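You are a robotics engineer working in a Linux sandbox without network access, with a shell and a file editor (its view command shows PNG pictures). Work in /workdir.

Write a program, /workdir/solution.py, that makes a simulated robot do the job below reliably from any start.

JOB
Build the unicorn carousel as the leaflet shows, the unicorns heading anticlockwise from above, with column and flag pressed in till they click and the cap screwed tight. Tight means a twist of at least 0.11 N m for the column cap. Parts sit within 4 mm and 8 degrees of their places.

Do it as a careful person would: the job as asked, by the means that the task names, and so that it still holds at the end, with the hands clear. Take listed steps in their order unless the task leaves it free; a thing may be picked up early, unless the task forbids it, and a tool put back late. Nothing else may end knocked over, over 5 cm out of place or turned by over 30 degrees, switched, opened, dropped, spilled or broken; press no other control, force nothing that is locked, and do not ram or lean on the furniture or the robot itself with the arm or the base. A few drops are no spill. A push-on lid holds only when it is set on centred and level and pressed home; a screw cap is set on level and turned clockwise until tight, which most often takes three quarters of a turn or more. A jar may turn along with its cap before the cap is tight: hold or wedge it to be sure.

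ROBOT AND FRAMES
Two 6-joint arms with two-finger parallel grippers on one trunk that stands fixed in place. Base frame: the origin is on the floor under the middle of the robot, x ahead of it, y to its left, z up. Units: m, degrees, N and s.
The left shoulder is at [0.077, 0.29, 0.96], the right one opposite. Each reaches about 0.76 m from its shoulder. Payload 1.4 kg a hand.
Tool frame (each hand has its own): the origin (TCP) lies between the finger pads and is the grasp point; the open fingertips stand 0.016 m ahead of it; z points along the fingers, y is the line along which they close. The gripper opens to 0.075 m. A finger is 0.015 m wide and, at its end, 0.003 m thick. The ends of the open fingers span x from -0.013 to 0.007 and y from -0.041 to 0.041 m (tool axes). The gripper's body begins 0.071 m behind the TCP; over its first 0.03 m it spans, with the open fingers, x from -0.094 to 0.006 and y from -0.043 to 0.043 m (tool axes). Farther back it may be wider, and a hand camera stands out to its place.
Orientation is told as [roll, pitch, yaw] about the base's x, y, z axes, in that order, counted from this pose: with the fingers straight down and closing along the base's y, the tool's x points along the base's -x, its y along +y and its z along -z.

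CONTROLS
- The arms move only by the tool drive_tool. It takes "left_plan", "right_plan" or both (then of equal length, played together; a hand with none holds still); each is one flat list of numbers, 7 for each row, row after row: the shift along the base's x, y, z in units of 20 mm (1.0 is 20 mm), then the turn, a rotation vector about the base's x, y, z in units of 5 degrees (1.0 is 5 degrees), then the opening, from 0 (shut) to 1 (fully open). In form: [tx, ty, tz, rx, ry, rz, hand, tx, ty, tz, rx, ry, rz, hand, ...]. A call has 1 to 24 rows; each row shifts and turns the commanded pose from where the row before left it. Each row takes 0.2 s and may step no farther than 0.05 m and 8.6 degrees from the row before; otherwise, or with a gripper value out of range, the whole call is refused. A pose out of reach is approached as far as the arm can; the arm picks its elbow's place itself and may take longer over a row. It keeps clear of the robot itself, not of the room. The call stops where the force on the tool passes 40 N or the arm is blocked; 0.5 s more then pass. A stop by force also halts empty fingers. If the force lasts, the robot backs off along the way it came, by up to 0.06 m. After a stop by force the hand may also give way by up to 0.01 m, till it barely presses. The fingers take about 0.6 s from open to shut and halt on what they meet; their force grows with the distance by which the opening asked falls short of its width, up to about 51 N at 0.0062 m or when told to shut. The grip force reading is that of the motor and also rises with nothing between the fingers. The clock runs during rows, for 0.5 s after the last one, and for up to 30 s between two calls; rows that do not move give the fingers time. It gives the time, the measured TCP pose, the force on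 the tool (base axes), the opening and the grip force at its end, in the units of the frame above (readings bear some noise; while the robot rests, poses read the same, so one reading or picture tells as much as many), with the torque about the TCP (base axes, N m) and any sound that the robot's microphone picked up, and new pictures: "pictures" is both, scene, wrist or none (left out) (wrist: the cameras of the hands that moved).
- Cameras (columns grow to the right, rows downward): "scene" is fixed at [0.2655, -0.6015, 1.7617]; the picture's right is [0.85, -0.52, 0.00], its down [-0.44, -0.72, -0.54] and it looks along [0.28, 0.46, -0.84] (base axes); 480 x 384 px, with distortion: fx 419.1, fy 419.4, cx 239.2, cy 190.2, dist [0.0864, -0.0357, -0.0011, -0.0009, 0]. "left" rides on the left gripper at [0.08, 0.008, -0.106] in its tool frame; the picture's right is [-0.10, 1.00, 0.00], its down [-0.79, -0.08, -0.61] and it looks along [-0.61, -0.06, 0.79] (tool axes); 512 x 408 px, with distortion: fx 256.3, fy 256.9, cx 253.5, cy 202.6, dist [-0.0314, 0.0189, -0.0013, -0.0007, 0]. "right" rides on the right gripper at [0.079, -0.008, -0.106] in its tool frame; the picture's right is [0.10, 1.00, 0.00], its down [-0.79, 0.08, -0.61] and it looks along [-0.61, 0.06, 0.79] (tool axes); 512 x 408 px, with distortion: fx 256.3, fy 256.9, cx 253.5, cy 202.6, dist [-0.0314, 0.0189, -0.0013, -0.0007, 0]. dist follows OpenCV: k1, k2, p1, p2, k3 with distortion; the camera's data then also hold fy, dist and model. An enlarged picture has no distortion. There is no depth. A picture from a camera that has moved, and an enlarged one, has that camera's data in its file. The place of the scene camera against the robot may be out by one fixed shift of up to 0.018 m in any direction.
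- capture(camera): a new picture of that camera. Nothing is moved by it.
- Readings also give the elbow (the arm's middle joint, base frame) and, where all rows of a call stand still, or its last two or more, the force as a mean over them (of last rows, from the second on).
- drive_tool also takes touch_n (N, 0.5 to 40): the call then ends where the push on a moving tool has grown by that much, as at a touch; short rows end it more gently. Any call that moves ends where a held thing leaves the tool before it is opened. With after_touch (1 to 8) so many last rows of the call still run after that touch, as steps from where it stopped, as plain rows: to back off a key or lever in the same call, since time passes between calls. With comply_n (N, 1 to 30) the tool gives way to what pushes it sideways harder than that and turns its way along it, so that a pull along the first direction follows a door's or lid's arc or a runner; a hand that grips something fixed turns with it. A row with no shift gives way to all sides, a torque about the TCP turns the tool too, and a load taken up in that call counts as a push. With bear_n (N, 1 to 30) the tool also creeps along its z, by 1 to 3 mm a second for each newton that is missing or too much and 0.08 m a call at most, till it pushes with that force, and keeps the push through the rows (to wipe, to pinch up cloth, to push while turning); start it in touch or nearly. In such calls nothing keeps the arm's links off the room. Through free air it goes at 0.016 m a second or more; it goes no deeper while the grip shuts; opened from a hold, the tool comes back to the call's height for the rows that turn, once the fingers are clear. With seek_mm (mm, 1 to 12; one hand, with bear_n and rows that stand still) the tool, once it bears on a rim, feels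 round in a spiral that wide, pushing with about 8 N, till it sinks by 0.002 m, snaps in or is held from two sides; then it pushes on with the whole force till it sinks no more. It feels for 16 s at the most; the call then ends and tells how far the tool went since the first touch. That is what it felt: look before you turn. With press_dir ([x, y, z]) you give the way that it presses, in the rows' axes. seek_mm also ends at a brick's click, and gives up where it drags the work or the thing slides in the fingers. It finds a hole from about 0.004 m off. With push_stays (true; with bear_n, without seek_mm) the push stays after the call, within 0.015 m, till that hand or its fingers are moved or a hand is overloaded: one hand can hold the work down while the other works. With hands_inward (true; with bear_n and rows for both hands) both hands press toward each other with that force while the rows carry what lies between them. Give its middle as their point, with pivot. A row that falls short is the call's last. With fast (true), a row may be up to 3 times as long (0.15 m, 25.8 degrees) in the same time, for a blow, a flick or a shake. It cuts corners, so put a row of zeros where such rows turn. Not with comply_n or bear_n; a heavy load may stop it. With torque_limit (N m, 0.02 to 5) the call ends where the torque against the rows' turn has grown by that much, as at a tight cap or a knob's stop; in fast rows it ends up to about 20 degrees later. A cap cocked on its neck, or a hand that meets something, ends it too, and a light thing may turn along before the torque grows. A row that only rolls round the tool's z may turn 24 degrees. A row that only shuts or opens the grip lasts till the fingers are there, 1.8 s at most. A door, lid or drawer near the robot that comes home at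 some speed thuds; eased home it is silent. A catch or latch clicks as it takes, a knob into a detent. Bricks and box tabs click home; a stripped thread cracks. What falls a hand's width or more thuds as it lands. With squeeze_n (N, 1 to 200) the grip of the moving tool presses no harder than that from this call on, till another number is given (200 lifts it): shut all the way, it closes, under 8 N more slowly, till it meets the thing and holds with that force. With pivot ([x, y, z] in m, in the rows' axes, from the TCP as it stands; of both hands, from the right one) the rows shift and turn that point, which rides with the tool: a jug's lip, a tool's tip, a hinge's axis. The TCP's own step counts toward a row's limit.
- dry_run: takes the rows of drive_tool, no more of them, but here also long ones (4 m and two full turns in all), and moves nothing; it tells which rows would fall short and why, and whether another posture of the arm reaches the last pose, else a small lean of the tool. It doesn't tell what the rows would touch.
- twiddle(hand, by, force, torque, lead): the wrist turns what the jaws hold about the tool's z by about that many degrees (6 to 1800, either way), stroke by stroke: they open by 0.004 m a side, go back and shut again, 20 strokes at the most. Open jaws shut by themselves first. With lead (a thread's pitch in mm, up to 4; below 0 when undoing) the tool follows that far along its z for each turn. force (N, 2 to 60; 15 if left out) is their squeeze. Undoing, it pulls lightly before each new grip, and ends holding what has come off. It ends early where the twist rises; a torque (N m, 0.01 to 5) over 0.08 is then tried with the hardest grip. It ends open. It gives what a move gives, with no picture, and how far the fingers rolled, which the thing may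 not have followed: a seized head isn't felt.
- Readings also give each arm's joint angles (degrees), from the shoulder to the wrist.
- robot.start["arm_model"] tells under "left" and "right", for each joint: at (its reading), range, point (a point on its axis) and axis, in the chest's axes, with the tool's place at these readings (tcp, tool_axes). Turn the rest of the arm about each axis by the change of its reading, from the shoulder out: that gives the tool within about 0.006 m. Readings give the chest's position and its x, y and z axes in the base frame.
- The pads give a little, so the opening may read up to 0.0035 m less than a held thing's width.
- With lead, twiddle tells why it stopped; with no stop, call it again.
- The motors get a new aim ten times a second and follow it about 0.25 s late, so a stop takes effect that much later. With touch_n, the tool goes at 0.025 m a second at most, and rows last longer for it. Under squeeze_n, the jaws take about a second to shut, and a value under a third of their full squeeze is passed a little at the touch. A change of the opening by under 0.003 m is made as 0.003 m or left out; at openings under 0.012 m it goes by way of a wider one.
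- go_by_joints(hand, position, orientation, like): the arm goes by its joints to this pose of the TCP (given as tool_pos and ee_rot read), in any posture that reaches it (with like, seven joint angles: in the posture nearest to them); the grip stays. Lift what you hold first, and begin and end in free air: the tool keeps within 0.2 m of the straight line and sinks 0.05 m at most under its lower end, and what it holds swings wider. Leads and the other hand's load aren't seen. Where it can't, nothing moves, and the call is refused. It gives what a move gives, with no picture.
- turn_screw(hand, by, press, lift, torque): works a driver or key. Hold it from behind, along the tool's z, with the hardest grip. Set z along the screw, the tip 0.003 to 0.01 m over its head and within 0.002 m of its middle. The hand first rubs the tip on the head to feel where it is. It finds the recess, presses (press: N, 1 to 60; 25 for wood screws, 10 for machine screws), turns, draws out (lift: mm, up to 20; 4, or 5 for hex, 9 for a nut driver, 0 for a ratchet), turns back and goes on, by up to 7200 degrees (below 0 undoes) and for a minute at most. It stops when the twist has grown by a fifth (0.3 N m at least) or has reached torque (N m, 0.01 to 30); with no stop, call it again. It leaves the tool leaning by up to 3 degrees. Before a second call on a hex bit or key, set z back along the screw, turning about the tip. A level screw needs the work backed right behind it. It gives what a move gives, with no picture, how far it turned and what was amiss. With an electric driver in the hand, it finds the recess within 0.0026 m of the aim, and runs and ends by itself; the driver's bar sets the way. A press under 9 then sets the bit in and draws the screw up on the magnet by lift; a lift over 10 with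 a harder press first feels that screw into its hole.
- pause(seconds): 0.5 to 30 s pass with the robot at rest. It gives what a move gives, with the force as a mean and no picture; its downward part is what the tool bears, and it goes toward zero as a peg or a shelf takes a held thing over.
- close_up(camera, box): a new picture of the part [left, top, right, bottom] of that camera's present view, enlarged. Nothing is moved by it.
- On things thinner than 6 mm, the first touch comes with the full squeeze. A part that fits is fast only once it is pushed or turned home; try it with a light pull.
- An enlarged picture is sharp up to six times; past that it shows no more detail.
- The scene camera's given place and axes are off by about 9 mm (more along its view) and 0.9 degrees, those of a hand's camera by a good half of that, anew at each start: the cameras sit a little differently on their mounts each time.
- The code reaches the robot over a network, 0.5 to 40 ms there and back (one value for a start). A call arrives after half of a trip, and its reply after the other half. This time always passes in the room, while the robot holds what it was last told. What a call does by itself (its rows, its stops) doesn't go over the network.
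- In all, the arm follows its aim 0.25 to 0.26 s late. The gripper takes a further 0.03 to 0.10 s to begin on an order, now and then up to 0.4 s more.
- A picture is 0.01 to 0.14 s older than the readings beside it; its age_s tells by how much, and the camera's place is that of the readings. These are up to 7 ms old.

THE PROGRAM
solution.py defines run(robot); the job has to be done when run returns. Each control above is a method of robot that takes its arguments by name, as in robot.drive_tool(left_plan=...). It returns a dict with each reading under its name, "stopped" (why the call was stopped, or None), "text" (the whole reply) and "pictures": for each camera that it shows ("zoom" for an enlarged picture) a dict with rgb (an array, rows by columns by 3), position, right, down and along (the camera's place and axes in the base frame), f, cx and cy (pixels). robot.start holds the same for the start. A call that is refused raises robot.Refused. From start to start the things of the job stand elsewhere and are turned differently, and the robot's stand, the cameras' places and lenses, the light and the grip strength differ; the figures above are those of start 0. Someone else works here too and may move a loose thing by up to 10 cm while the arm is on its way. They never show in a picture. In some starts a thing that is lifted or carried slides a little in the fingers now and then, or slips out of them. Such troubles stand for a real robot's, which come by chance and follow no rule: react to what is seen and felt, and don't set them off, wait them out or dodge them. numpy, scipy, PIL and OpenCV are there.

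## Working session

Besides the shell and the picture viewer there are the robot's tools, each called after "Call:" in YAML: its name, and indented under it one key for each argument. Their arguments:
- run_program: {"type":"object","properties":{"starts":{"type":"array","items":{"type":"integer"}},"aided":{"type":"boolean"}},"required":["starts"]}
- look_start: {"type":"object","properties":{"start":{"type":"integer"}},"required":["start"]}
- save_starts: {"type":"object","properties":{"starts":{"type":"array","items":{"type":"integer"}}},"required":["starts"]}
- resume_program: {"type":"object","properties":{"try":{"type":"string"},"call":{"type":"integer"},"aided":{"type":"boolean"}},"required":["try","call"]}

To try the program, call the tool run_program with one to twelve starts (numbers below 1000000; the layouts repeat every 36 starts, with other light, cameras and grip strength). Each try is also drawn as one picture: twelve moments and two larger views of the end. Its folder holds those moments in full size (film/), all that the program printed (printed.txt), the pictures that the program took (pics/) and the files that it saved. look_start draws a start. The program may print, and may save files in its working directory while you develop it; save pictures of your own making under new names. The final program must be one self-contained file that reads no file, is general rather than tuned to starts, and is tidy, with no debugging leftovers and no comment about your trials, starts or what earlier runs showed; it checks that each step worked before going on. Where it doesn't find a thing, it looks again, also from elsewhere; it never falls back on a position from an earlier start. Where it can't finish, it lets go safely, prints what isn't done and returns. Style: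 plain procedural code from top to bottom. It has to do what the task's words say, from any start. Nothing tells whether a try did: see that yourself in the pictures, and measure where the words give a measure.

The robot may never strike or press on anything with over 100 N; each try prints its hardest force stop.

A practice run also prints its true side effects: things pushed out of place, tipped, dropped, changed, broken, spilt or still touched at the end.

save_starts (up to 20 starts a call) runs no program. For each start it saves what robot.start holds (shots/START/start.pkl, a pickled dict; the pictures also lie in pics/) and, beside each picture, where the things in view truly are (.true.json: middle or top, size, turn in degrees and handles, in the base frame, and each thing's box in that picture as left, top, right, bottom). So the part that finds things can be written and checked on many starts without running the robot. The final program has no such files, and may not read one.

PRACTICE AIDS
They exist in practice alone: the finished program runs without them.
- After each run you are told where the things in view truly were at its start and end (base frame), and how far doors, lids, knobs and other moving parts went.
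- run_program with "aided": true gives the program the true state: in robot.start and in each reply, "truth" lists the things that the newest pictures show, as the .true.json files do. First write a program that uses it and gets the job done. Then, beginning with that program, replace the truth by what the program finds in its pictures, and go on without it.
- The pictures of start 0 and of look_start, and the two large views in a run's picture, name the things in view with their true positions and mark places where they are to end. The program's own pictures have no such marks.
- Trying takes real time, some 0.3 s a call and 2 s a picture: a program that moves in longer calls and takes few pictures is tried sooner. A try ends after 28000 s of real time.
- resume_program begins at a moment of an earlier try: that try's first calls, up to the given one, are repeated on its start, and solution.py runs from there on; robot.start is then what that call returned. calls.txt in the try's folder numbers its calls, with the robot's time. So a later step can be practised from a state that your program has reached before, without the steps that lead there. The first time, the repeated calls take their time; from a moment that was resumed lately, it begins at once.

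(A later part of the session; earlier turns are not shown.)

```bash
cd /workdir; ./lg 033 "axle\|settled\|  at \|lifted\|width\|gap\|look \|poles\|plunge\|lower" 130; ./lg 033 | grep -B1 SEAT | grep poles
```

```text
[0|938] choose short straw 0.6 0.0
[0|938] PUT short straw real 2
[4|948] take short straw right share 0.80 [ 0.7 -1.7  0.3][ 0.37  0.51 -0.06]
[10|964] watch seen 1.00 0.97 across 0.97 [-36.1 264.6 117.5]
[10|964] right [38.43 23.75 92.56 27.59 -1.44  0.28] r c0.00 al 37 z 20 op 0
[12|964] aim 0 [-3.1  4.3 -6.3][ 0.67 -0.85  0.  ]
[15|967] aim 1 [-0.3  0.3  0.3][ 0.42 -0.44  0.01]
[18|970] engage [-0.14 -1.01 -7.31]
[21|973] thread [-1.47  1.82  3.53]
[24|976] thread [0.39 0.4  3.33]
[24|976] BEFORE [0.5 0.3 3.3][-0.35 -0.2   0.  ]
[25|978] EVENT right ['heard: thud']
[28|981] SEAT [-0.3 -0.7 -0.3][-0.85  0.6   0.  ]
[28|981] choose long straw 1.1 0.0
[28|981] PUT long straw real 33
[32|994] take long straw left share 0.81 [ 0.7  1.2 -0.2][ 0.15 -0.04  0.12]
[41|1018] watch seen 1.00 0.90 across 0.97 [  83.3 -253.7  132.5]
[41|1018] left [-38.24  19.05 101.44  13.27 -21.56 -19.52] l c0.00 al 51 z 36 op 0
[43|1018] aim 0 [ -1.4  -2.2 -11. ][-1.09 -0.76  0.01]
[51|1031] aim 1 [ 0.7 -0.6  0.2][-0.28 -0.41 -0.  ]
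[54|1034] engage [ 0.01  0.28 -4.62]
[57|1038] thread [-2.08 -1.38 -1.91]
[60|1041] thread [-0.32  0.11 -0.61]
[60|1041] BEFORE [-0.3  0.2 -0.6][ 0.38 -0.17  0.  ]
[61|1043] EVENT left ['heard: thud']
[64|1045]   spin found -2 [213. 206. 201. 102.]
[64|1045] SEAT [0.6 0.1 0.4][ 0.  -0.3  0. ]
[64|1045] choose long straw 0.3 0.0
[64|1045] PUT long straw real 76
[68|1057] take long straw right share 0.80 [ 3.  -0.5 -1.1][-1.28  2.05 -0.53]
[75|1075] watch seen 1.00 0.90 across 1.00 [-58.4 237.5  96.1]
[75|1075] right [ 30.45  12.8  107.4   12.69   3.55   4.79] r c0.00 al 48 z 38 op 0
[77|1075] aim 0 [ -6.6  -6.  -16.5][-1.18  1.5  -0.03]
[81|1080] aim 1 [-0.2 -0.5  0.8][ 0.82 -0.03  0.01]
[84|1083] engage [ 0.51  0.13 -4.32]
[87|1087] thread [-0.42 -1.17  0.77]
[87|1087] BEFORE [0.5 1.1 0.8][ 0.58  0.29 -0.  ]
[91|1092] SEAT [ 1.1 -0.8  0.1][ 0.45 -0.5   0.  ]
[91|1092] choose short straw 3.1 -85.0
[99|1121] stroke right -84.79 25.4 [ 1.8 -1.5  0.6][ 0.18 -0.42 -0.23]
[101|1124] PUT short straw real 129
[104|1130] take short straw right share 0.80 [-3.6 -0.7  1.6][0.03 0.68 0.  ]
[111|1150] watch seen 1.00 0.97 across 0.96 [-43.  238.3 138.5]
[111|1150] right [ 24.36  24.71  89.45  33.53 -20.55 -27.6 ] r c0.00 al 38 z 23 op 0
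[113|1150] aim 0 [ -7.6 -15.1 -12.3][ 1.46  1.33 -0.01]
[118|1157] aim 1 [ 0.5  0.3 -0. ][ 0.34 -0.39  0.01]
[121|1160] engage [-0.38 -0.21 -5.41]
[124|1164] thread [ 1.32  0.81 -4.46]
[128|1170] thread [-0.78 -0.2  -4.22]
[128|1170] BEFORE [-0.   0.8 -4.2][ 0.93 -0.81 -0.  ]
[132|1174]   spin found 2 [439. 437. 413. 272.]
[132|1174] SEAT [ 0.3  0.7 -0.3][ 1.35 -0.42  0.  ]
[132|1174] saved w_straws
[132|1174] choose purple unicorn 0.9 0.0
[132|1174] PUT purple unicorn real 169
[136|1187] take purple unicorn left share 0.76 [-1.3  0.1  2.8][-1.47 -1.48 -0.11]
[144|1210] watch seen 1.00 0.97 across 1.00 [  72.9 -298.9  212.1]
[144|1210] left [-35.68  27.86  83.19  37.6  -12.68 -20.69] l c0.00 al 34 z 27 op 0
[146|1210]   spin found 2 [382. 374. 364.  60.]
[146|1210] aim 0 [ -0.8   0.9 -19.5][ 0.23 -1.18  1.94]
[151|1219]   spin found 3 [376. 376. 357. 184.]
[151|1219] aim 1 [ 0.5 -0.1  1. ][-0.02 -0.08  0.16]
[154|1222]   spin found 3 [370. 364. 356. 189.]
[154|1222] engage [-0.07 -0.15 -6.74]
[157|1226]   spin found 4 [361. 360. 338. 173.]
[157|1226] thread [0.01 1.51 0.02]
[160|1230]   spin found 3 [358. 351. 330. 175.]
[160|1230] thread [-0.21  0.22 -2.11]
[160|1230] BEFORE [ 0.1 -0.1 -2.1][0.45 0.28 0.58]
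[164|1235]   spin found 3 [325. 321. 313. 198.]
[164|1235] SEAT [-0.5  0.1 -0.8][-0.22 -0.17  3.08]
[164|1235] choose white unicorn 2.9 51.0
[172|1264] stroke right 50.53 26.0 [0.1 3.1 1.3][-0.02 -0.48  0.29]
[174|1267] PUT white unicorn real 244
[178|1277] take white unicorn left share 0.68 [-1.4  0.1  2. ][-0.85  0.89 -0.04]
[187|1304] watch seen 1.00 1.00 across 0.97 [ -73.3 -271.6  161.8]
[187|1304] left [-29.3   32.36  78.72  31.71  13.87  16.64] l c0.00 al 40 z 21 op 0
[189|1304]   spin found -3 [406. 405. 385.  90.]
[189|1304] aim 0 [ -1.    1.8 -25.4][-0.73 -0.38  1.37]
[193|1310]   spin found -3 [444. 436. 416. 183.]
[193|1310] aim 1 [ 0.8 -0.4  1.9][-0.08 -0.59 -1.3 ]
[199|1320]   spin found 3 [438. 433. 409. 179.]
[199|1320] aim 2 [-0.1 -0.2 -0.6][-0.11 -0.03 -0.93]
[202|1324]   spin found 3 [444. 442. 421. 173.]
[202|1324] engage [ 0.38 -0.19  1.68]
[205|1327]   spin found 3 [458. 443. 415. 173.]
[205|1327] engage [ 0.32 -0.02 -4.57]
[208|1331]   spin found 3 [450. 447. 403. 181.]
[208|1331] thread [0.24 0.97 0.63]
[208|1331] BEFORE [-0.9 -0.3  0.6][ 0.39  0.2  -0.  ]
[212|1336] SEAT [-1.   1.7 -0.6][ 0.09 -0.73 -0.77]
[212|1336] choose purple unicorn 3.2 102.0
[223|1378] stroke right 99.82 25.4 [-0.5  0.5 -1.7][-0.55 -0.1   0.03]
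[225|1381] PUT purple unicorn real 334
[230|1392] take purple unicorn left share 0.78 [-0.  -0.2  2.2][-1.45 -0.99 -0.1 ]
[238|1417] watch seen 1.00 0.93 across 0.98 [ -34.2 -256.   143.6]
[238|1417] left [-31.27  30.24  81.02  31.9    6.39   7.64] l c0.00 al 37 z 23 op 0
[240|1417] aim 0 [  1.2   2.5 -23.5][-0.75 -2.06  0.52]
[245|1426]   spin found 3 [329. 326. 317. 133.]
[245|1426] aim 1 [ 5.9 -1.3 -0.7][-0.15 -0.39 -0.78]
[251|1435] aim 2 [-0.3  0.3 -0. ][-0.07  0.22 -1.73]
[254|1438]   spin found 4 [336. 333. 317. 137.]
[254|1438] engage [ 0.35 -0.17 -2.07]
[257|1442]   spin found 4 [329. 329. 310. 131.]
[257|1442] engage [ 0.89  0.29 -7.59]
[260|1446]   spin found -3 [331. 321. 303. 168.]
[260|1446] thread [-0.29  0.97 -0.77]
[260|1446] BEFORE [-0.2 -1.  -0.8][-0.32 -0.69 -0.61]
[264|1451] SEAT [-0.6  0.2 -1.1][ 0.01 -0.28  0.23]
[264|1451] choose white unicorn 3.3 85.0
[272|1480] stroke right 84.46 25.4 [-0.2 -0.1 -0.1][ 0.08  0.11 -0.02]
[274|1484] PUT white unicorn real 418
[279|1496] take white unicorn left share 0.73 [-4.7  1.2  2.5][-0.63  2.61  0.05]
[286|1518] watch seen 1.00 0.90 across 0.99 [ -99.6 -245.6  151.9]
[286|1518] left [-30.43  26.97  88.59  22.75  11.54  12.2 ] l c0.00 al 43 z 21 op 0
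[288|1518] aim 0 [  1.6   9.6 -27.3][-0.64  0.21  2.11]
[296|1532]   spin found -3 [329. 328. 320. 189.]
[296|1532] aim 1 [ 0.8  1.2 -0.2][ 1.01  0.23 -2.3 ]
[300|1538]   spin found -4 [331. 330. 322. 190.]
[300|1538] aim 2 [0.1 0.1 0.3][ 0.02  0.75 -2.  ]
[303|1541]   spin found -3 [328. 325. 318. 178.]
[303|1541] engage [0.23 0.05 1.88]
[306|1545]   spin found 2 [331. 331. 317. 167.]
[306|1545] engage [ 0.41  0.44 -0.5 ]
[309|1548]   spin found 2 [333. 332. 319. 163.]
[309|1548] aim 0 [0.3 0.2 2.8][ 0.18  0.09 -2.37]
[312|1552]   spin found -4 [325. 324. 317. 185.]
[312|1552] aim 1 [-0.2  0.4  0.2][-0.49  0.38 -2.01]
[315|1555]   spin found -2 [332. 331. 323. 197.]
[315|1555] engage [-0.22  0.41 -1.11]
[318|1558]   spin found -4 [326. 325. 311. 187.]
[318|1558] engage [-0.17  0.62 -2.12]
[321|1562]   spin found -4 [335. 327. 319. 190.]
[321|1562] aim 0 [0.9 0.8 2.6][-0.31  0.33 -1.69]
[328|1574]   spin found -5 [330. 329. 316. 178.]
[328|1574] aim 1 [ 0.7  0.1 -1.2][-0.37  0.83 -2.36]
[331|1577]   spin found -4 [335. 329. 318. 195.]
[331|1577] engage [ 0.09  0.36 -0.37]
[334|1581]   spin found -4 [334. 329. 315. 194.]
[334|1581] engage [ 0.1   0.7  -1.91]
[337|1584]   spin found 3 [334. 333. 320. 155.]
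[337|1584] aim 0 [0.7 0.5 2. ][-0.98 -0.18 -2.76]
[344|1596]   spin found -4 [332. 330. 319. 193.]
[344|1596] aim 1 [ 0.6  0.3 -0.2][-1.22  0.33 -2.55]
[347|1600]   spin found -5 [325. 320. 306. 184.]
[347|1600] engage [-0.09  0.4  -3.27]
[350|1604]   spin found -4 [317. 315. 303. 186.]
[350|1604] thread [ 0.45  5.69 -2.02]
[354|1610]   spin found 2 [328. 328. 310. 138.]
[354|1610] thread [ 0.23  0.53 -1.8 ]
[354|1610] BEFORE [-0.5  0.  -1.8][ 0.94 -0.21  0.91]
[358|1615] SEAT [-0.4  0.5 -0.1][0.65 0.37 2.99]
[358|1615] saved w_unicorns
[28|981]   poles 0.85[-0.  -0.1] 0.87[ 2.9 -2.8] 0.83[-0.3  2.1] 0.82[ 2.9 -0.7]
[64|1045]   poles 0.79[-0.5  0.4] 0.79[ 2.7 -3.2] 0.82[-0.2 -0.2] 0.63[ 4.1 -3.1]
[91|1092]   poles 0.89[-0.1  0.3] 0.79[0.7 0.4] 0.80[-0.4 -0.3] 0.81[ 3.4 -1.2]
[132|1174]   poles 0.86[0.3 0. ] 0.84[ 0.  -0.2] 0.83[0. 0.] 0.81[-0.2  0.1]
[164|1235]   poles 0.81[0.  0.2] 0.53[-2.6  2.5] 0.60[ 0.1 -1.3] 0.80[-0.  -0.4]
[212|1336]   poles 0.85[ 0.5 -0.1] 0.86[-0.1 -0.1] 0.86[0.2 1.3] 0.83[-0.1  0. ]
[264|1451]   poles 0.85[ 0.1 -0.2] 0.64[ 1.4 -3.3] 0.82[0.  0.5] 0.82[-0.   0.6]
[358|1615]   poles 0.75[ 0.5 -0.7] 0.81[0.  0.1] 0.80[0.  1.1] 0.80[-0.6  0.6]
```

View /workdir/runs/033_start5/film.png

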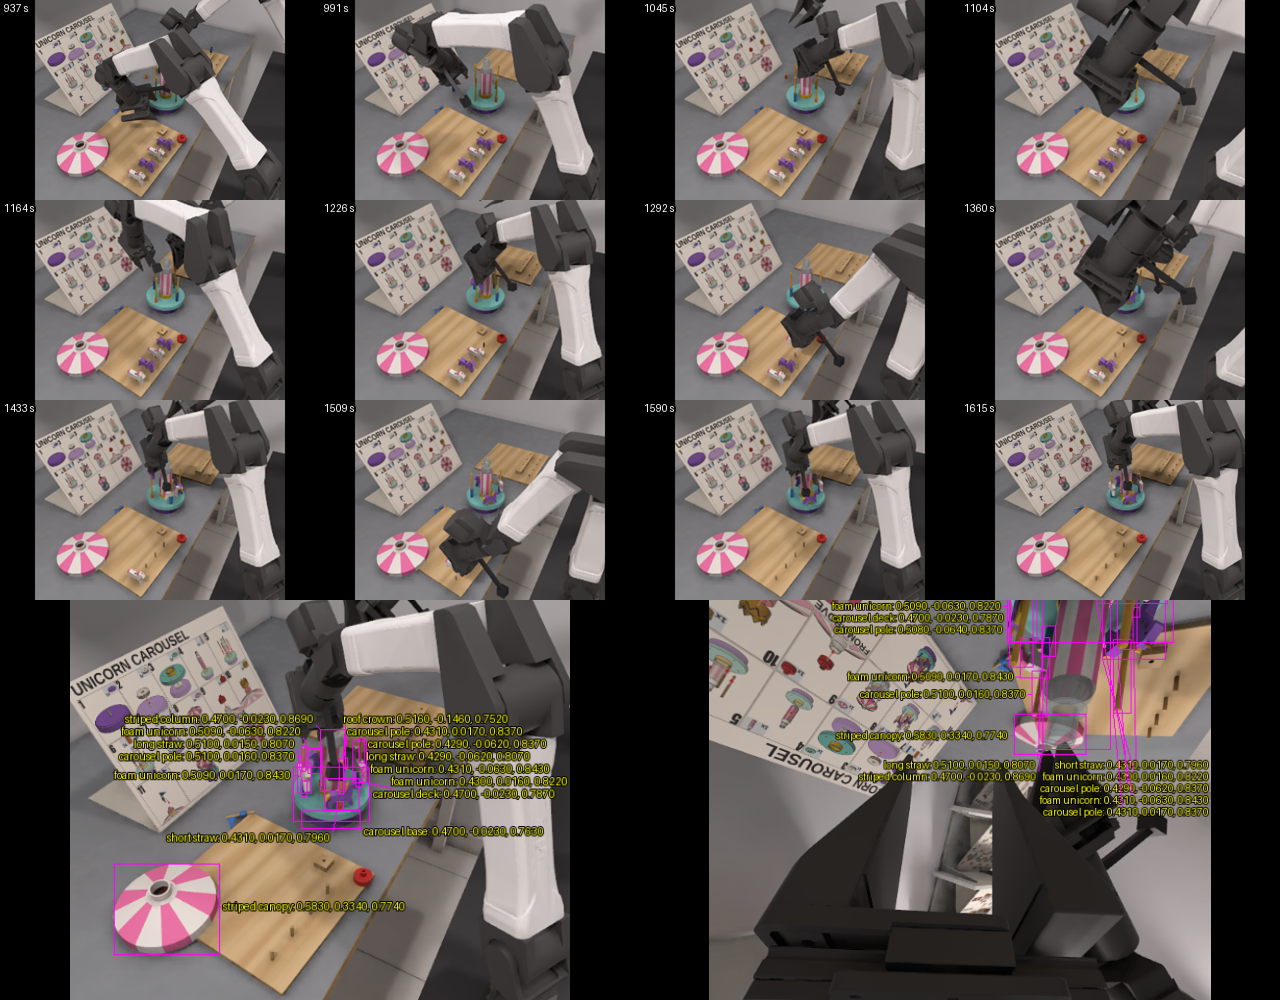

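```bash
cd /workdir && ls && wc -l src/*.py && cat dev/t_common.py && cat dev/t_x.py
```

```text
build.py
dev
lg
mont.py
pics
py
runs
shots
solution.py
src
start0
   102 src/10_poses.py
   115 src/20_arm.py
   142 src/30_motion.py
   109 src/40_shapes.py
   149 src/45_parts.py
   164 src/50_room.py
   297 src/60_vision.py
   154 src/65_views.py
   311 src/70_search.py
   178 src/75_plans.py
   389 src/80_handling.py
    60 src/85_turning.py
    38 src/90_steps.py
     0 src/99_run.py
  2208 total
def desc(pl):
    if pl is None: return None
    a=pl['arm'];h=pl['hold'];z=h[:3,2];x=h[:3,0]
    return f"{a['side'][0]} c{pl['cost']:.2f} al {np.arctan2(-x[2],-z[2])/DEG:.0f} z {h[2,3]/MM:.0f} op {pl['opening']/MM:.0f}"
def put(job,th):
    kind=job['kind'];say('PUT',kind,f"real {_tm.time()-_DBG['t0']:.0f}")
    arm=fetch(th,goal_for(job));bring(arm,job);say(arm['side'],dg(posture(arm)),desc(dict(arm=arm,hold=inv(arm['grip']),cost=0,opening=0)))
    look(arm,mouth_of(th),th,(3,3),21)
    engage(arm,job)
    thread(arm,job)
    say('BEFORE',md(difference(th['pose'],target_for(job,th,FITS[kind].released))))
    let_go(arm,th)
    th['pose']=target_for(job,th,FITS[kind][0])
    look(arm,middle_of(th),th,(2,4));say('SEAT',md(difference(th['pose'],target_for(job,th,FITS[kind][0]))))
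    attach(th,job)
def step(jobs,name):
    while jobs:
        job,th,spin=choose(jobs)
        if spin: spin_deck(spin)
        put(job,th);jobs=[j for j in jobs if j is not job]
    save_world('w_'+name)
def run(robot):
    load_world('/workdir/runs/030_start5/w_poles.pkl',robot);_DBG['draw']=1;_DBG['looks']=1
    for p in things_of('pole'): p['seat']=shift(*p['seat'][:3,3])@turn(Z,bearing(p['seat'][:3,3])+90*DEG)
    ride()
    try:
        P=sorted(things_of('pole'),key=lambda p:bearing(p['seat'][:3,3]))
        step([job_for(['short straw','long straw'][k%2],p) for k,p in enumerate(P)],'straws')
        step([job_for(['purple unicorn','white unicorn'][k%2],p) for k,p in enumerate(P)],'unicorns')
    except Trouble as e: print('TROUBLE',e)
```

```bash
cd /workdir && cat src/10_poses.py src/20_arm.py src/30_motion.py
```

```text
"""Build the unicorn carousel with two soft arms and their hand cameras.

The arms are first calibrated on the carousel's base. Every part is found by its colour and then
located by fitting its outline. Grasps and paths are sampled and checked against a model of the
table. While one hand brings a part to its place the other one watches, so that each fit is
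aimed from two views. Poses are 4 x 4 matrices in the base frame; the tables of shapes are in mm.
"""
import itertools
from collections import namedtuple

import cv2
import numpy as np
from numpy.linalg import inv, norm
from scipy.optimize import least_squares
from scipy.spatial.transform import Rotation

MM = 0.001
DEG = np.pi / 180
TABLE = 0.74
UP = np.array([0.0, 0.0, 1.0])
X, Y, Z = 0, 1, 2
RANDOM = np.random.default_rng(0)
WORLD = {"robot": None, "arms": [], "things": [], "sounds": ""}


class Trouble(Exception):
    """A step did not work out; it may be tried again."""


# ---------------------------------------------------------------------------------------- poses

def shift(x=0.0, y=0.0, z=0.0):
    """Translations; like the other pose functions it takes arrays, too."""
    offset = np.stack(np.broadcast_arrays(x, y, z), -1)
    pose = np.tile(np.eye(4), offset.shape[:-1] + (1, 1))
    pose[..., :3, 3] = offset
    return pose


def turn(axis, angle):
    pose = shift(np.zeros_like(angle))
    i, j = (axis + 1) % 3, (axis + 2) % 3
    pose[..., i, i] = pose[..., j, j] = np.cos(angle)
    pose[..., j, i] = np.sin(angle)
    pose[..., i, j] = -np.sin(angle)
    return pose


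def twist(vector):
    """The pose for a translation and a rotation vector."""
    pose = shift(*vector[:3])
    pose[:3, :3] = Rotation.from_rotvec(vector[3:]).as_matrix()
    return pose


def difference(pose, origin):
    """Translation and rotation vector from origin to pose, in the base frame's axes."""
    spin = pose[..., :3, :3] @ np.swapaxes(origin[..., :3, :3], -1, -2)
    return np.concatenate([pose[..., :3, 3] - origin[..., :3, 3],
                           Rotation.from_matrix(spin).as_rotvec()], -1)


def nudged(pose, step):
    """The pose moved by a step as difference() tells it."""
    moved = twist(step) @ pose
    moved[:3, 3] = pose[:3, 3] + step[:3]
    return moved


def carry(pose, points):
    return np.asarray(points) @ np.swapaxes(pose[..., :3, :3], -1, -2) + (
        pose[..., :3, 3] if np.ndim(points) == 1 else pose[..., None, :3, 3])


def unit(vectors):
    return vectors / (norm(vectors, axis=-1, keepdims=True) + 1e-12)


def standing(point, axis=UP, front=(1.0, 0.01, 0.02)):
    """The pose at point with its z along axis and its x as near to front as can be."""
    axis = unit(np.asarray(axis, float))
    side = unit(np.cross(axis, front))
    pose = shift(*point)
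    pose[:3, :3] = np.c_[np.cross(side, axis), side, axis]
    return pose


def bearing(vector):
    return np.arctan2(vector[..., 1], vector[..., 0])


def wrapped(angle, period=2 * np.pi):
    return (angle + period / 2) % period - period / 2


def lean(pose, axis=UP):
    return np.arccos(np.clip(pose[..., :3, 2] @ axis, -1, 1))


def hand_pose(heading, tilt):
    """Fingers down, then tipped forward along the heading; the camera is on the near side."""
    return turn(Z, heading) @ turn(Y, np.pi - tilt)
# ------------------------------------------------------------------------------------ arm model

JOINT_AXES = (Z, Y, Y, Y, X, Z)
JOINT_STEPS = [shift(*step) for step in [
    (0, 0, 0), (0.02, 0, 0), (0, 0, 0.264), (-0.06, 0, 0.245), (0, 0, 0.074), (0, 0, 0)]]
TOOL_STEP = np.array([0.044, 0.0, 0.1663])
LOWEST = np.array([-143, -80, 26, -83, -83, -113]) * DEG
HIGHEST = np.array([143, 112, 165, 83, 83, 113]) * DEG
LINK_MASSES = [(1, 1.4, (0, 0, 0.13)), (2, 1.0, (-0.05, 0, 0.12)), (3, 0.45, (0, 0, 0.05)),
               (4, 0.35, (0, 0, 0.02)), (5, 0.65, (0, 0, 0.07))]
STIFFNESS = np.array([80, 80, 80, 20, 10, 10])                      # N m per radian
FRICTION = np.array([0.35, 1.1, 0.7, 0.75, 0.5, 0.55]) * DEG        # lag behind the command
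SCATTER = np.array([0.1, 0.18, 0.16, 0.15, 0.16, 0.15]) * DEG       # of where a joint stops
SAG = np.array([0, 0.05, 0, 0.35, 0.9, 0]) * DEG                    # per N m, unseen by the motors
PLAY = np.array([0.16, 0.05, 0.03, 0.04, 0.08, 0.07]) * DEG
JAW = 0.075


def link_frames(root, joints):
    """The frames of the six links and of the tool."""
    frames = [root]
    for i, axis in enumerate(JOINT_AXES):
        frames.append(frames[-1] @ JOINT_STEPS[i] @ turn(axis, joints[..., i]))
    return np.stack(frames[1:] + [frames[-1] @ shift(*TOOL_STEP)], -3)


def tool_pose(root, joints):
    return link_frames(root, joints)[..., 6, :, :]


def solve_joints(root, tool):
    """Joint angles for tool poses; NaN where they are out of reach."""
    wrist = inv(root) @ tool @ shift(*-TOOL_STEP)
    swing = bearing(wrist[..., :3, 3])
    flat = turn(Z, -swing) @ wrist
    pitch = wrapped(np.arctan2(flat[..., 0, 2], flat[..., 2, 2]) - np.pi / 2) + np.pi / 2
    out = flat[..., 0, 3] - 0.02 - 0.074 * np.sin(pitch)
    high = flat[..., 2, 3] - 0.074 * np.cos(pitch)
    upper, fore = 0.264, np.hypot(0.06, 0.245)
    cosine = (out ** 2 + high ** 2 - upper ** 2 - fore ** 2) / (2 * upper * fore)
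    bend = np.arccos(np.where(abs(cosine) <= 1, cosine, np.nan))
    shoulder = np.arctan2(out, high) - np.arctan2(fore * np.sin(bend), upper + fore * cosine)
    elbow = bend + np.arctan2(0.06, 0.245)
    return np.stack([swing, shoulder, elbow, pitch - shoulder - elbow,
                     np.arcsin(np.clip(-flat[..., 1, 2], -1, 1)),
                     np.arctan2(flat[..., 1, 0], flat[..., 1, 1])], -1)


def leeway(joints):
    """How far the joints are from the ends of their ranges; negative if out of reach."""
    return np.nan_to_num(np.minimum(joints - LOWEST, HIGHEST - joints), nan=-1).min(-1)


def jacobian(frames, point):
    """How a point that rides on the tool shifts and turns with each joint."""
    axes = np.stack([frames[..., i, :3, axis] for i, axis in enumerate(JOINT_AXES)], -2)
    shifts = np.cross(axes, point[..., None, :] - frames[..., :6, :3, 3])
    return np.swapaxes(np.concatenate([shifts, axes], -1), -1, -2)


def weight_torques(joints):
    frames = link_frames(np.eye(4), joints)
    return sum(-9.81 * mass * jacobian(frames, carry(frames[..., link, :, :], centre))[..., 2, :]
               * (np.arange(6) <= link) for link, mass, centre in LINK_MASSES)


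def bent(arm, joints):
    """By how much the links stand off from what the motors read."""
    return arm["offset"] + arm["sag"] * weight_torques(joints)


def posture(arm):
    return arm["read"] + bent(arm, arm["read"]) - arm["play"] * arm["slack"]


def tool_now(arm):
    return tool_pose(arm["root"], posture(arm))


def other(arm):
    return next(one for one in WORLD["arms"] if one is not arm)


def read_tool(reply, side):
    pose = shift(*reply[side + "_tool_pos"])
    pose[:3, :3] = Rotation.from_euler("xyz", reply[side + "_ee_rot"], degrees=True).as_matrix()
    return pose @ turn(Y, np.pi)


def read_joints(arm, reply):
    """The motors' angles, refined by the tool pose, which is told with more digits."""
    told, flip = np.array(reply[arm["side"] + "_joint angles"]), -arm["sign"]
    joints = np.array([flip * told[0], told[1], told[3], told[4],
                       flip * (told[5] - 90), flip * told[6]]) * DEG
    frames = link_frames(arm["stand"], joints)
    scale = np.repeat([0.1 * MM, 0.1 * DEG, 0.1 * DEG, 0.1 * DEG], 3)
    matrix = np.r_[jacobian(frames, frames[6, :3, 3]), np.eye(6)] / scale[:, None]
    error = np.r_[difference(read_tool(reply, arm["side"]), frames[6]), np.zeros(6)] / scale
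    return joints + np.linalg.lstsq(matrix, error, rcond=None)[0]


def new_arm(side, sign, start):
    picture = start["pictures"][side]
    camera = standing(picture["position"], picture["along"], picture["right"])
    mount = inv(read_tool(start, side)) @ camera
    stand = shift(0.06, 0.3 * sign, 0.96)
    arm = {"side": side, "sign": sign, "stand": stand, "root": stand, "mount": mount,
           "given mount": mount, "offset": np.zeros(6), "sag": SAG, "play": PLAY,
           "slack": np.zeros(6), "lag": np.array([-FRICTION, FRICTION]), "opening": JAW,
           "width": JAW, "held": None, "grip": np.eye(4), "grey": np.full(3, 125, np.float32),
           "lens": {key: picture[key] for key in ("f", "cx", "cy")},
           "size": np.array(picture["rgb"].shape[1::-1])}
    arm["read"] = read_joints(arm, start)
    arm["command"] = arm["read"].copy()
    return arm
# --------------------------------------------------------------------------------------- motion

def take_readings(reply):
    for arm in WORLD["arms"]:
        joints = read_joints(arm, reply)
        arm["slack"] = np.clip(arm["slack"] + (joints - arm["read"]) / arm["play"], -1, 1)
        arm["read"] = joints
        arm["width"] = reply[arm["side"] + "_grip_width"]
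        arm["wrench"] = np.r_[reply[arm["side"] + "_force"], reply[arm["side"] + "_moment"]]
        if arm["held"]:
            arm["held"]["pose"] = tool_now(arm) @ arm["grip"]
    WORLD["reply"] = reply  #D


def drive(arm, commands, **options):
    """Send joint commands, a row or more for each, and give the wrist time to come to rest."""
    joints = [arm["command"]]
    for command in list(commands) + [commands[-1]] * 2:
        step = difference(*tool_pose(arm["stand"], np.array([command, joints[-1]])))
        count = int(max(norm(step[:3]) / 0.04, norm(step[3:]) / (7 * DEG),
                        abs(command - joints[-1]).max() / (9 * DEG))) + 1
        joints.extend(np.linspace(joints[-1], command, count + 1)[1:])
    poses = tool_pose(arm["stand"], np.array(joints))
    steps = difference(poses[1:], poses[:-1]) / np.repeat([0.02, 5 * DEG], 3)
    rows = np.c_[steps, np.full(len(steps), arm["opening"] / JAW)]
    for first in range(0, len(rows), 24):
        plan = rows[first:first + 24]
        reply = WORLD["robot"].drive_tool(**{arm["side"] + "_plan": plan.ravel().tolist()},
                                          **options)
        arm["command"] = joints[first + len(plan)]
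        take_readings(reply)
        trace(arm, plan, reply)  #D
        if reply["stopped"]:
            arm["command"] = arm["read"].copy()
            raise Trouble(f"the {arm['side']} arm was stopped: {reply['stopped']}")


def lag_for(arm, way):
    """How far the command has to lead joints that move this way (+1 or -1), or rest (0)."""
    return arm["lag"].mean(0) + way * (arm["lag"][1] - arm["lag"][0]) / 2


def give_for(arm, joints, point, force):
    """How far the command has to lead the joints to put a force on a point of the tool."""
    frames = link_frames(arm["root"], joints)
    torques = np.asarray(force) @ jacobian(frames, carry(frames[6], point))[:3]
    return torques * (1 / STIFFNESS + arm["sag"])


def load_for(arm, joints):
    weight = WEIGHTS.get(arm["held"]["kind"], 0) if arm["held"] else 0
    return give_for(arm, joints, np.zeros(3), weight * UP) if weight else 0


def command_for(arm, joints, way):
    return joints - bent(arm, joints) + arm["play"] * way + lag_for(arm, way) + load_for(arm, joints)


def learn_lag(arm, way):
    """Update the lags of the joints that have just come to rest after moving this way."""
    lag = arm["command"] - arm["read"] - load_for(arm, posture(arm))
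    error = np.clip(lag - lag_for(arm, way), -DEG, DEG) * abs(way)
    _DBG.setdefault("lags", []).append((arm["side"], arm["read"], way, lag, bool(arm["held"])))  #D
    arm["lag"] += error * np.array([0.35 - 0.15 * way, 0.35 + 0.15 * way])


def follow(arm, path, pace=0.035, learn=True):
    """Move through the postures of a path, gently at both ends; pace is the longest row."""
    path = np.vstack([posture(arm), path])
    hops = difference(*[tool_pose(arm["root"], ends) for ends in (path[1:], path[:-1])])
    lengths = np.maximum(norm(hops[:, :3], axis=1), 0.3 * abs(np.diff(path, axis=0)).max(1))
    marks = np.r_[0, np.cumsum(lengths + 1e-9)]
    count = int(marks[-1] / pace) + 3
    speed = np.minimum(np.minimum(np.arange(count) + 0.8, np.arange(count)[::-1] + 0.4), 2)
    where = np.cumsum(speed) / speed.sum() * marks[-1]
    rows = np.stack([np.interp(where, marks, column) for column in path.T], 1)
    anchor, way, commands = path[0], np.zeros(6), []
    for row in rows:
        moving = abs(row - anchor) > 0.25 * DEG
        way = np.where(moving, np.sign(row - anchor), way)
        anchor = np.where(moving, row, anchor)
        commands.append(command_for(arm, row, way))
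    drive(arm, commands)
    if learn:
        learn_lag(arm, way * (way * (path[-1] - rows[len(rows) // 2]) > 0.7 * DEG))


def line(arm, start, end):
    """The postures along a straight line between two tool poses."""
    step = difference(end, start)
    count = int(max(norm(step[:3]) / 0.01, norm(step[3:]) / (4 * DEG))) + 2
    poses = np.array([nudged(start, step * part) for part in np.linspace(0, 1, count)])
    joints = solve_joints(arm["root"], poses)
    if leeway(joints).min() < -3.5 * DEG:
        raise Trouble("a straight move is out of reach")
    return joints


def glide(arm, goal, pace=0.012, learn=True):
    follow(arm, line(arm, tool_now(arm), goal)[1:], pace, learn)


def settle(arm, goal, point, tolerance, tries=8):
    """Bring a point that rides on the tool precisely to where the goal pose puts it.

    Sticking joints cannot make small steps and stop with some scatter. So as few joints as
    will do are moved, each from a little way off, until the readings are within the tolerance
    (three shifts and three turns in the base frame's axes).
    """
    for _ in range(tries):
        joints = posture(arm)
        frames = link_frames(arm["root"], joints)
        here = frames[6] @ shift(*point)
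        error = difference(goal @ shift(*point), here) / tolerance
        if abs(error).max() < 1:
            return
        effect = jacobian(frames, here[:3, 3])
        scaled = effect / np.asarray(tolerance)[:, None]
        options = []
        for chosen in np.array(list(itertools.product((0, 1), repeat=6))[1:]):
            part = scaled * chosen
            change = np.linalg.solve(part.T @ part + np.eye(6) / (4 * DEG) ** 2, part.T @ error)
            cost = norm(error - part @ change) ** 2 + norm(part * SCATTER) ** 2
            options.append((cost, change, chosen))
        _, change, chosen = min(options, key=lambda option: option[0])
        short = abs(change) < 0.6 * DEG
        rising = short & (abs(effect[2]) > 0.1)
        way = np.where(rising, -np.sign(effect[2]), np.sign(change)) * chosen
        end = command_for(arm, joints + change, way)
        start = np.where(short, command_for(arm, joints + change - way * 0.7 * DEG, -way),
                         command_for(arm, joints, way))
        start = np.where(chosen, start, end)
        drive(arm, [start] * (1 + short[chosen > 0].any())
              + [start + (end - start) * part for part in (0.45, 0.75, 0.92, 1)])
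        if _DBG.get("settle"): say("    e", md(error * tolerance), "want", dg(change), "miss", dg(posture(arm) - joints - change), "lag", dg(arm["command"] - arm["read"]))  #D
        arm["slack"] = np.where(chosen, way, arm["slack"])
        learn_lag(arm, way)


def set_jaws(arm, opening, **options):
    arm["opening"] = float(np.clip(opening, 0, JAW))
    drive(arm, [arm["command"]], **options)
```

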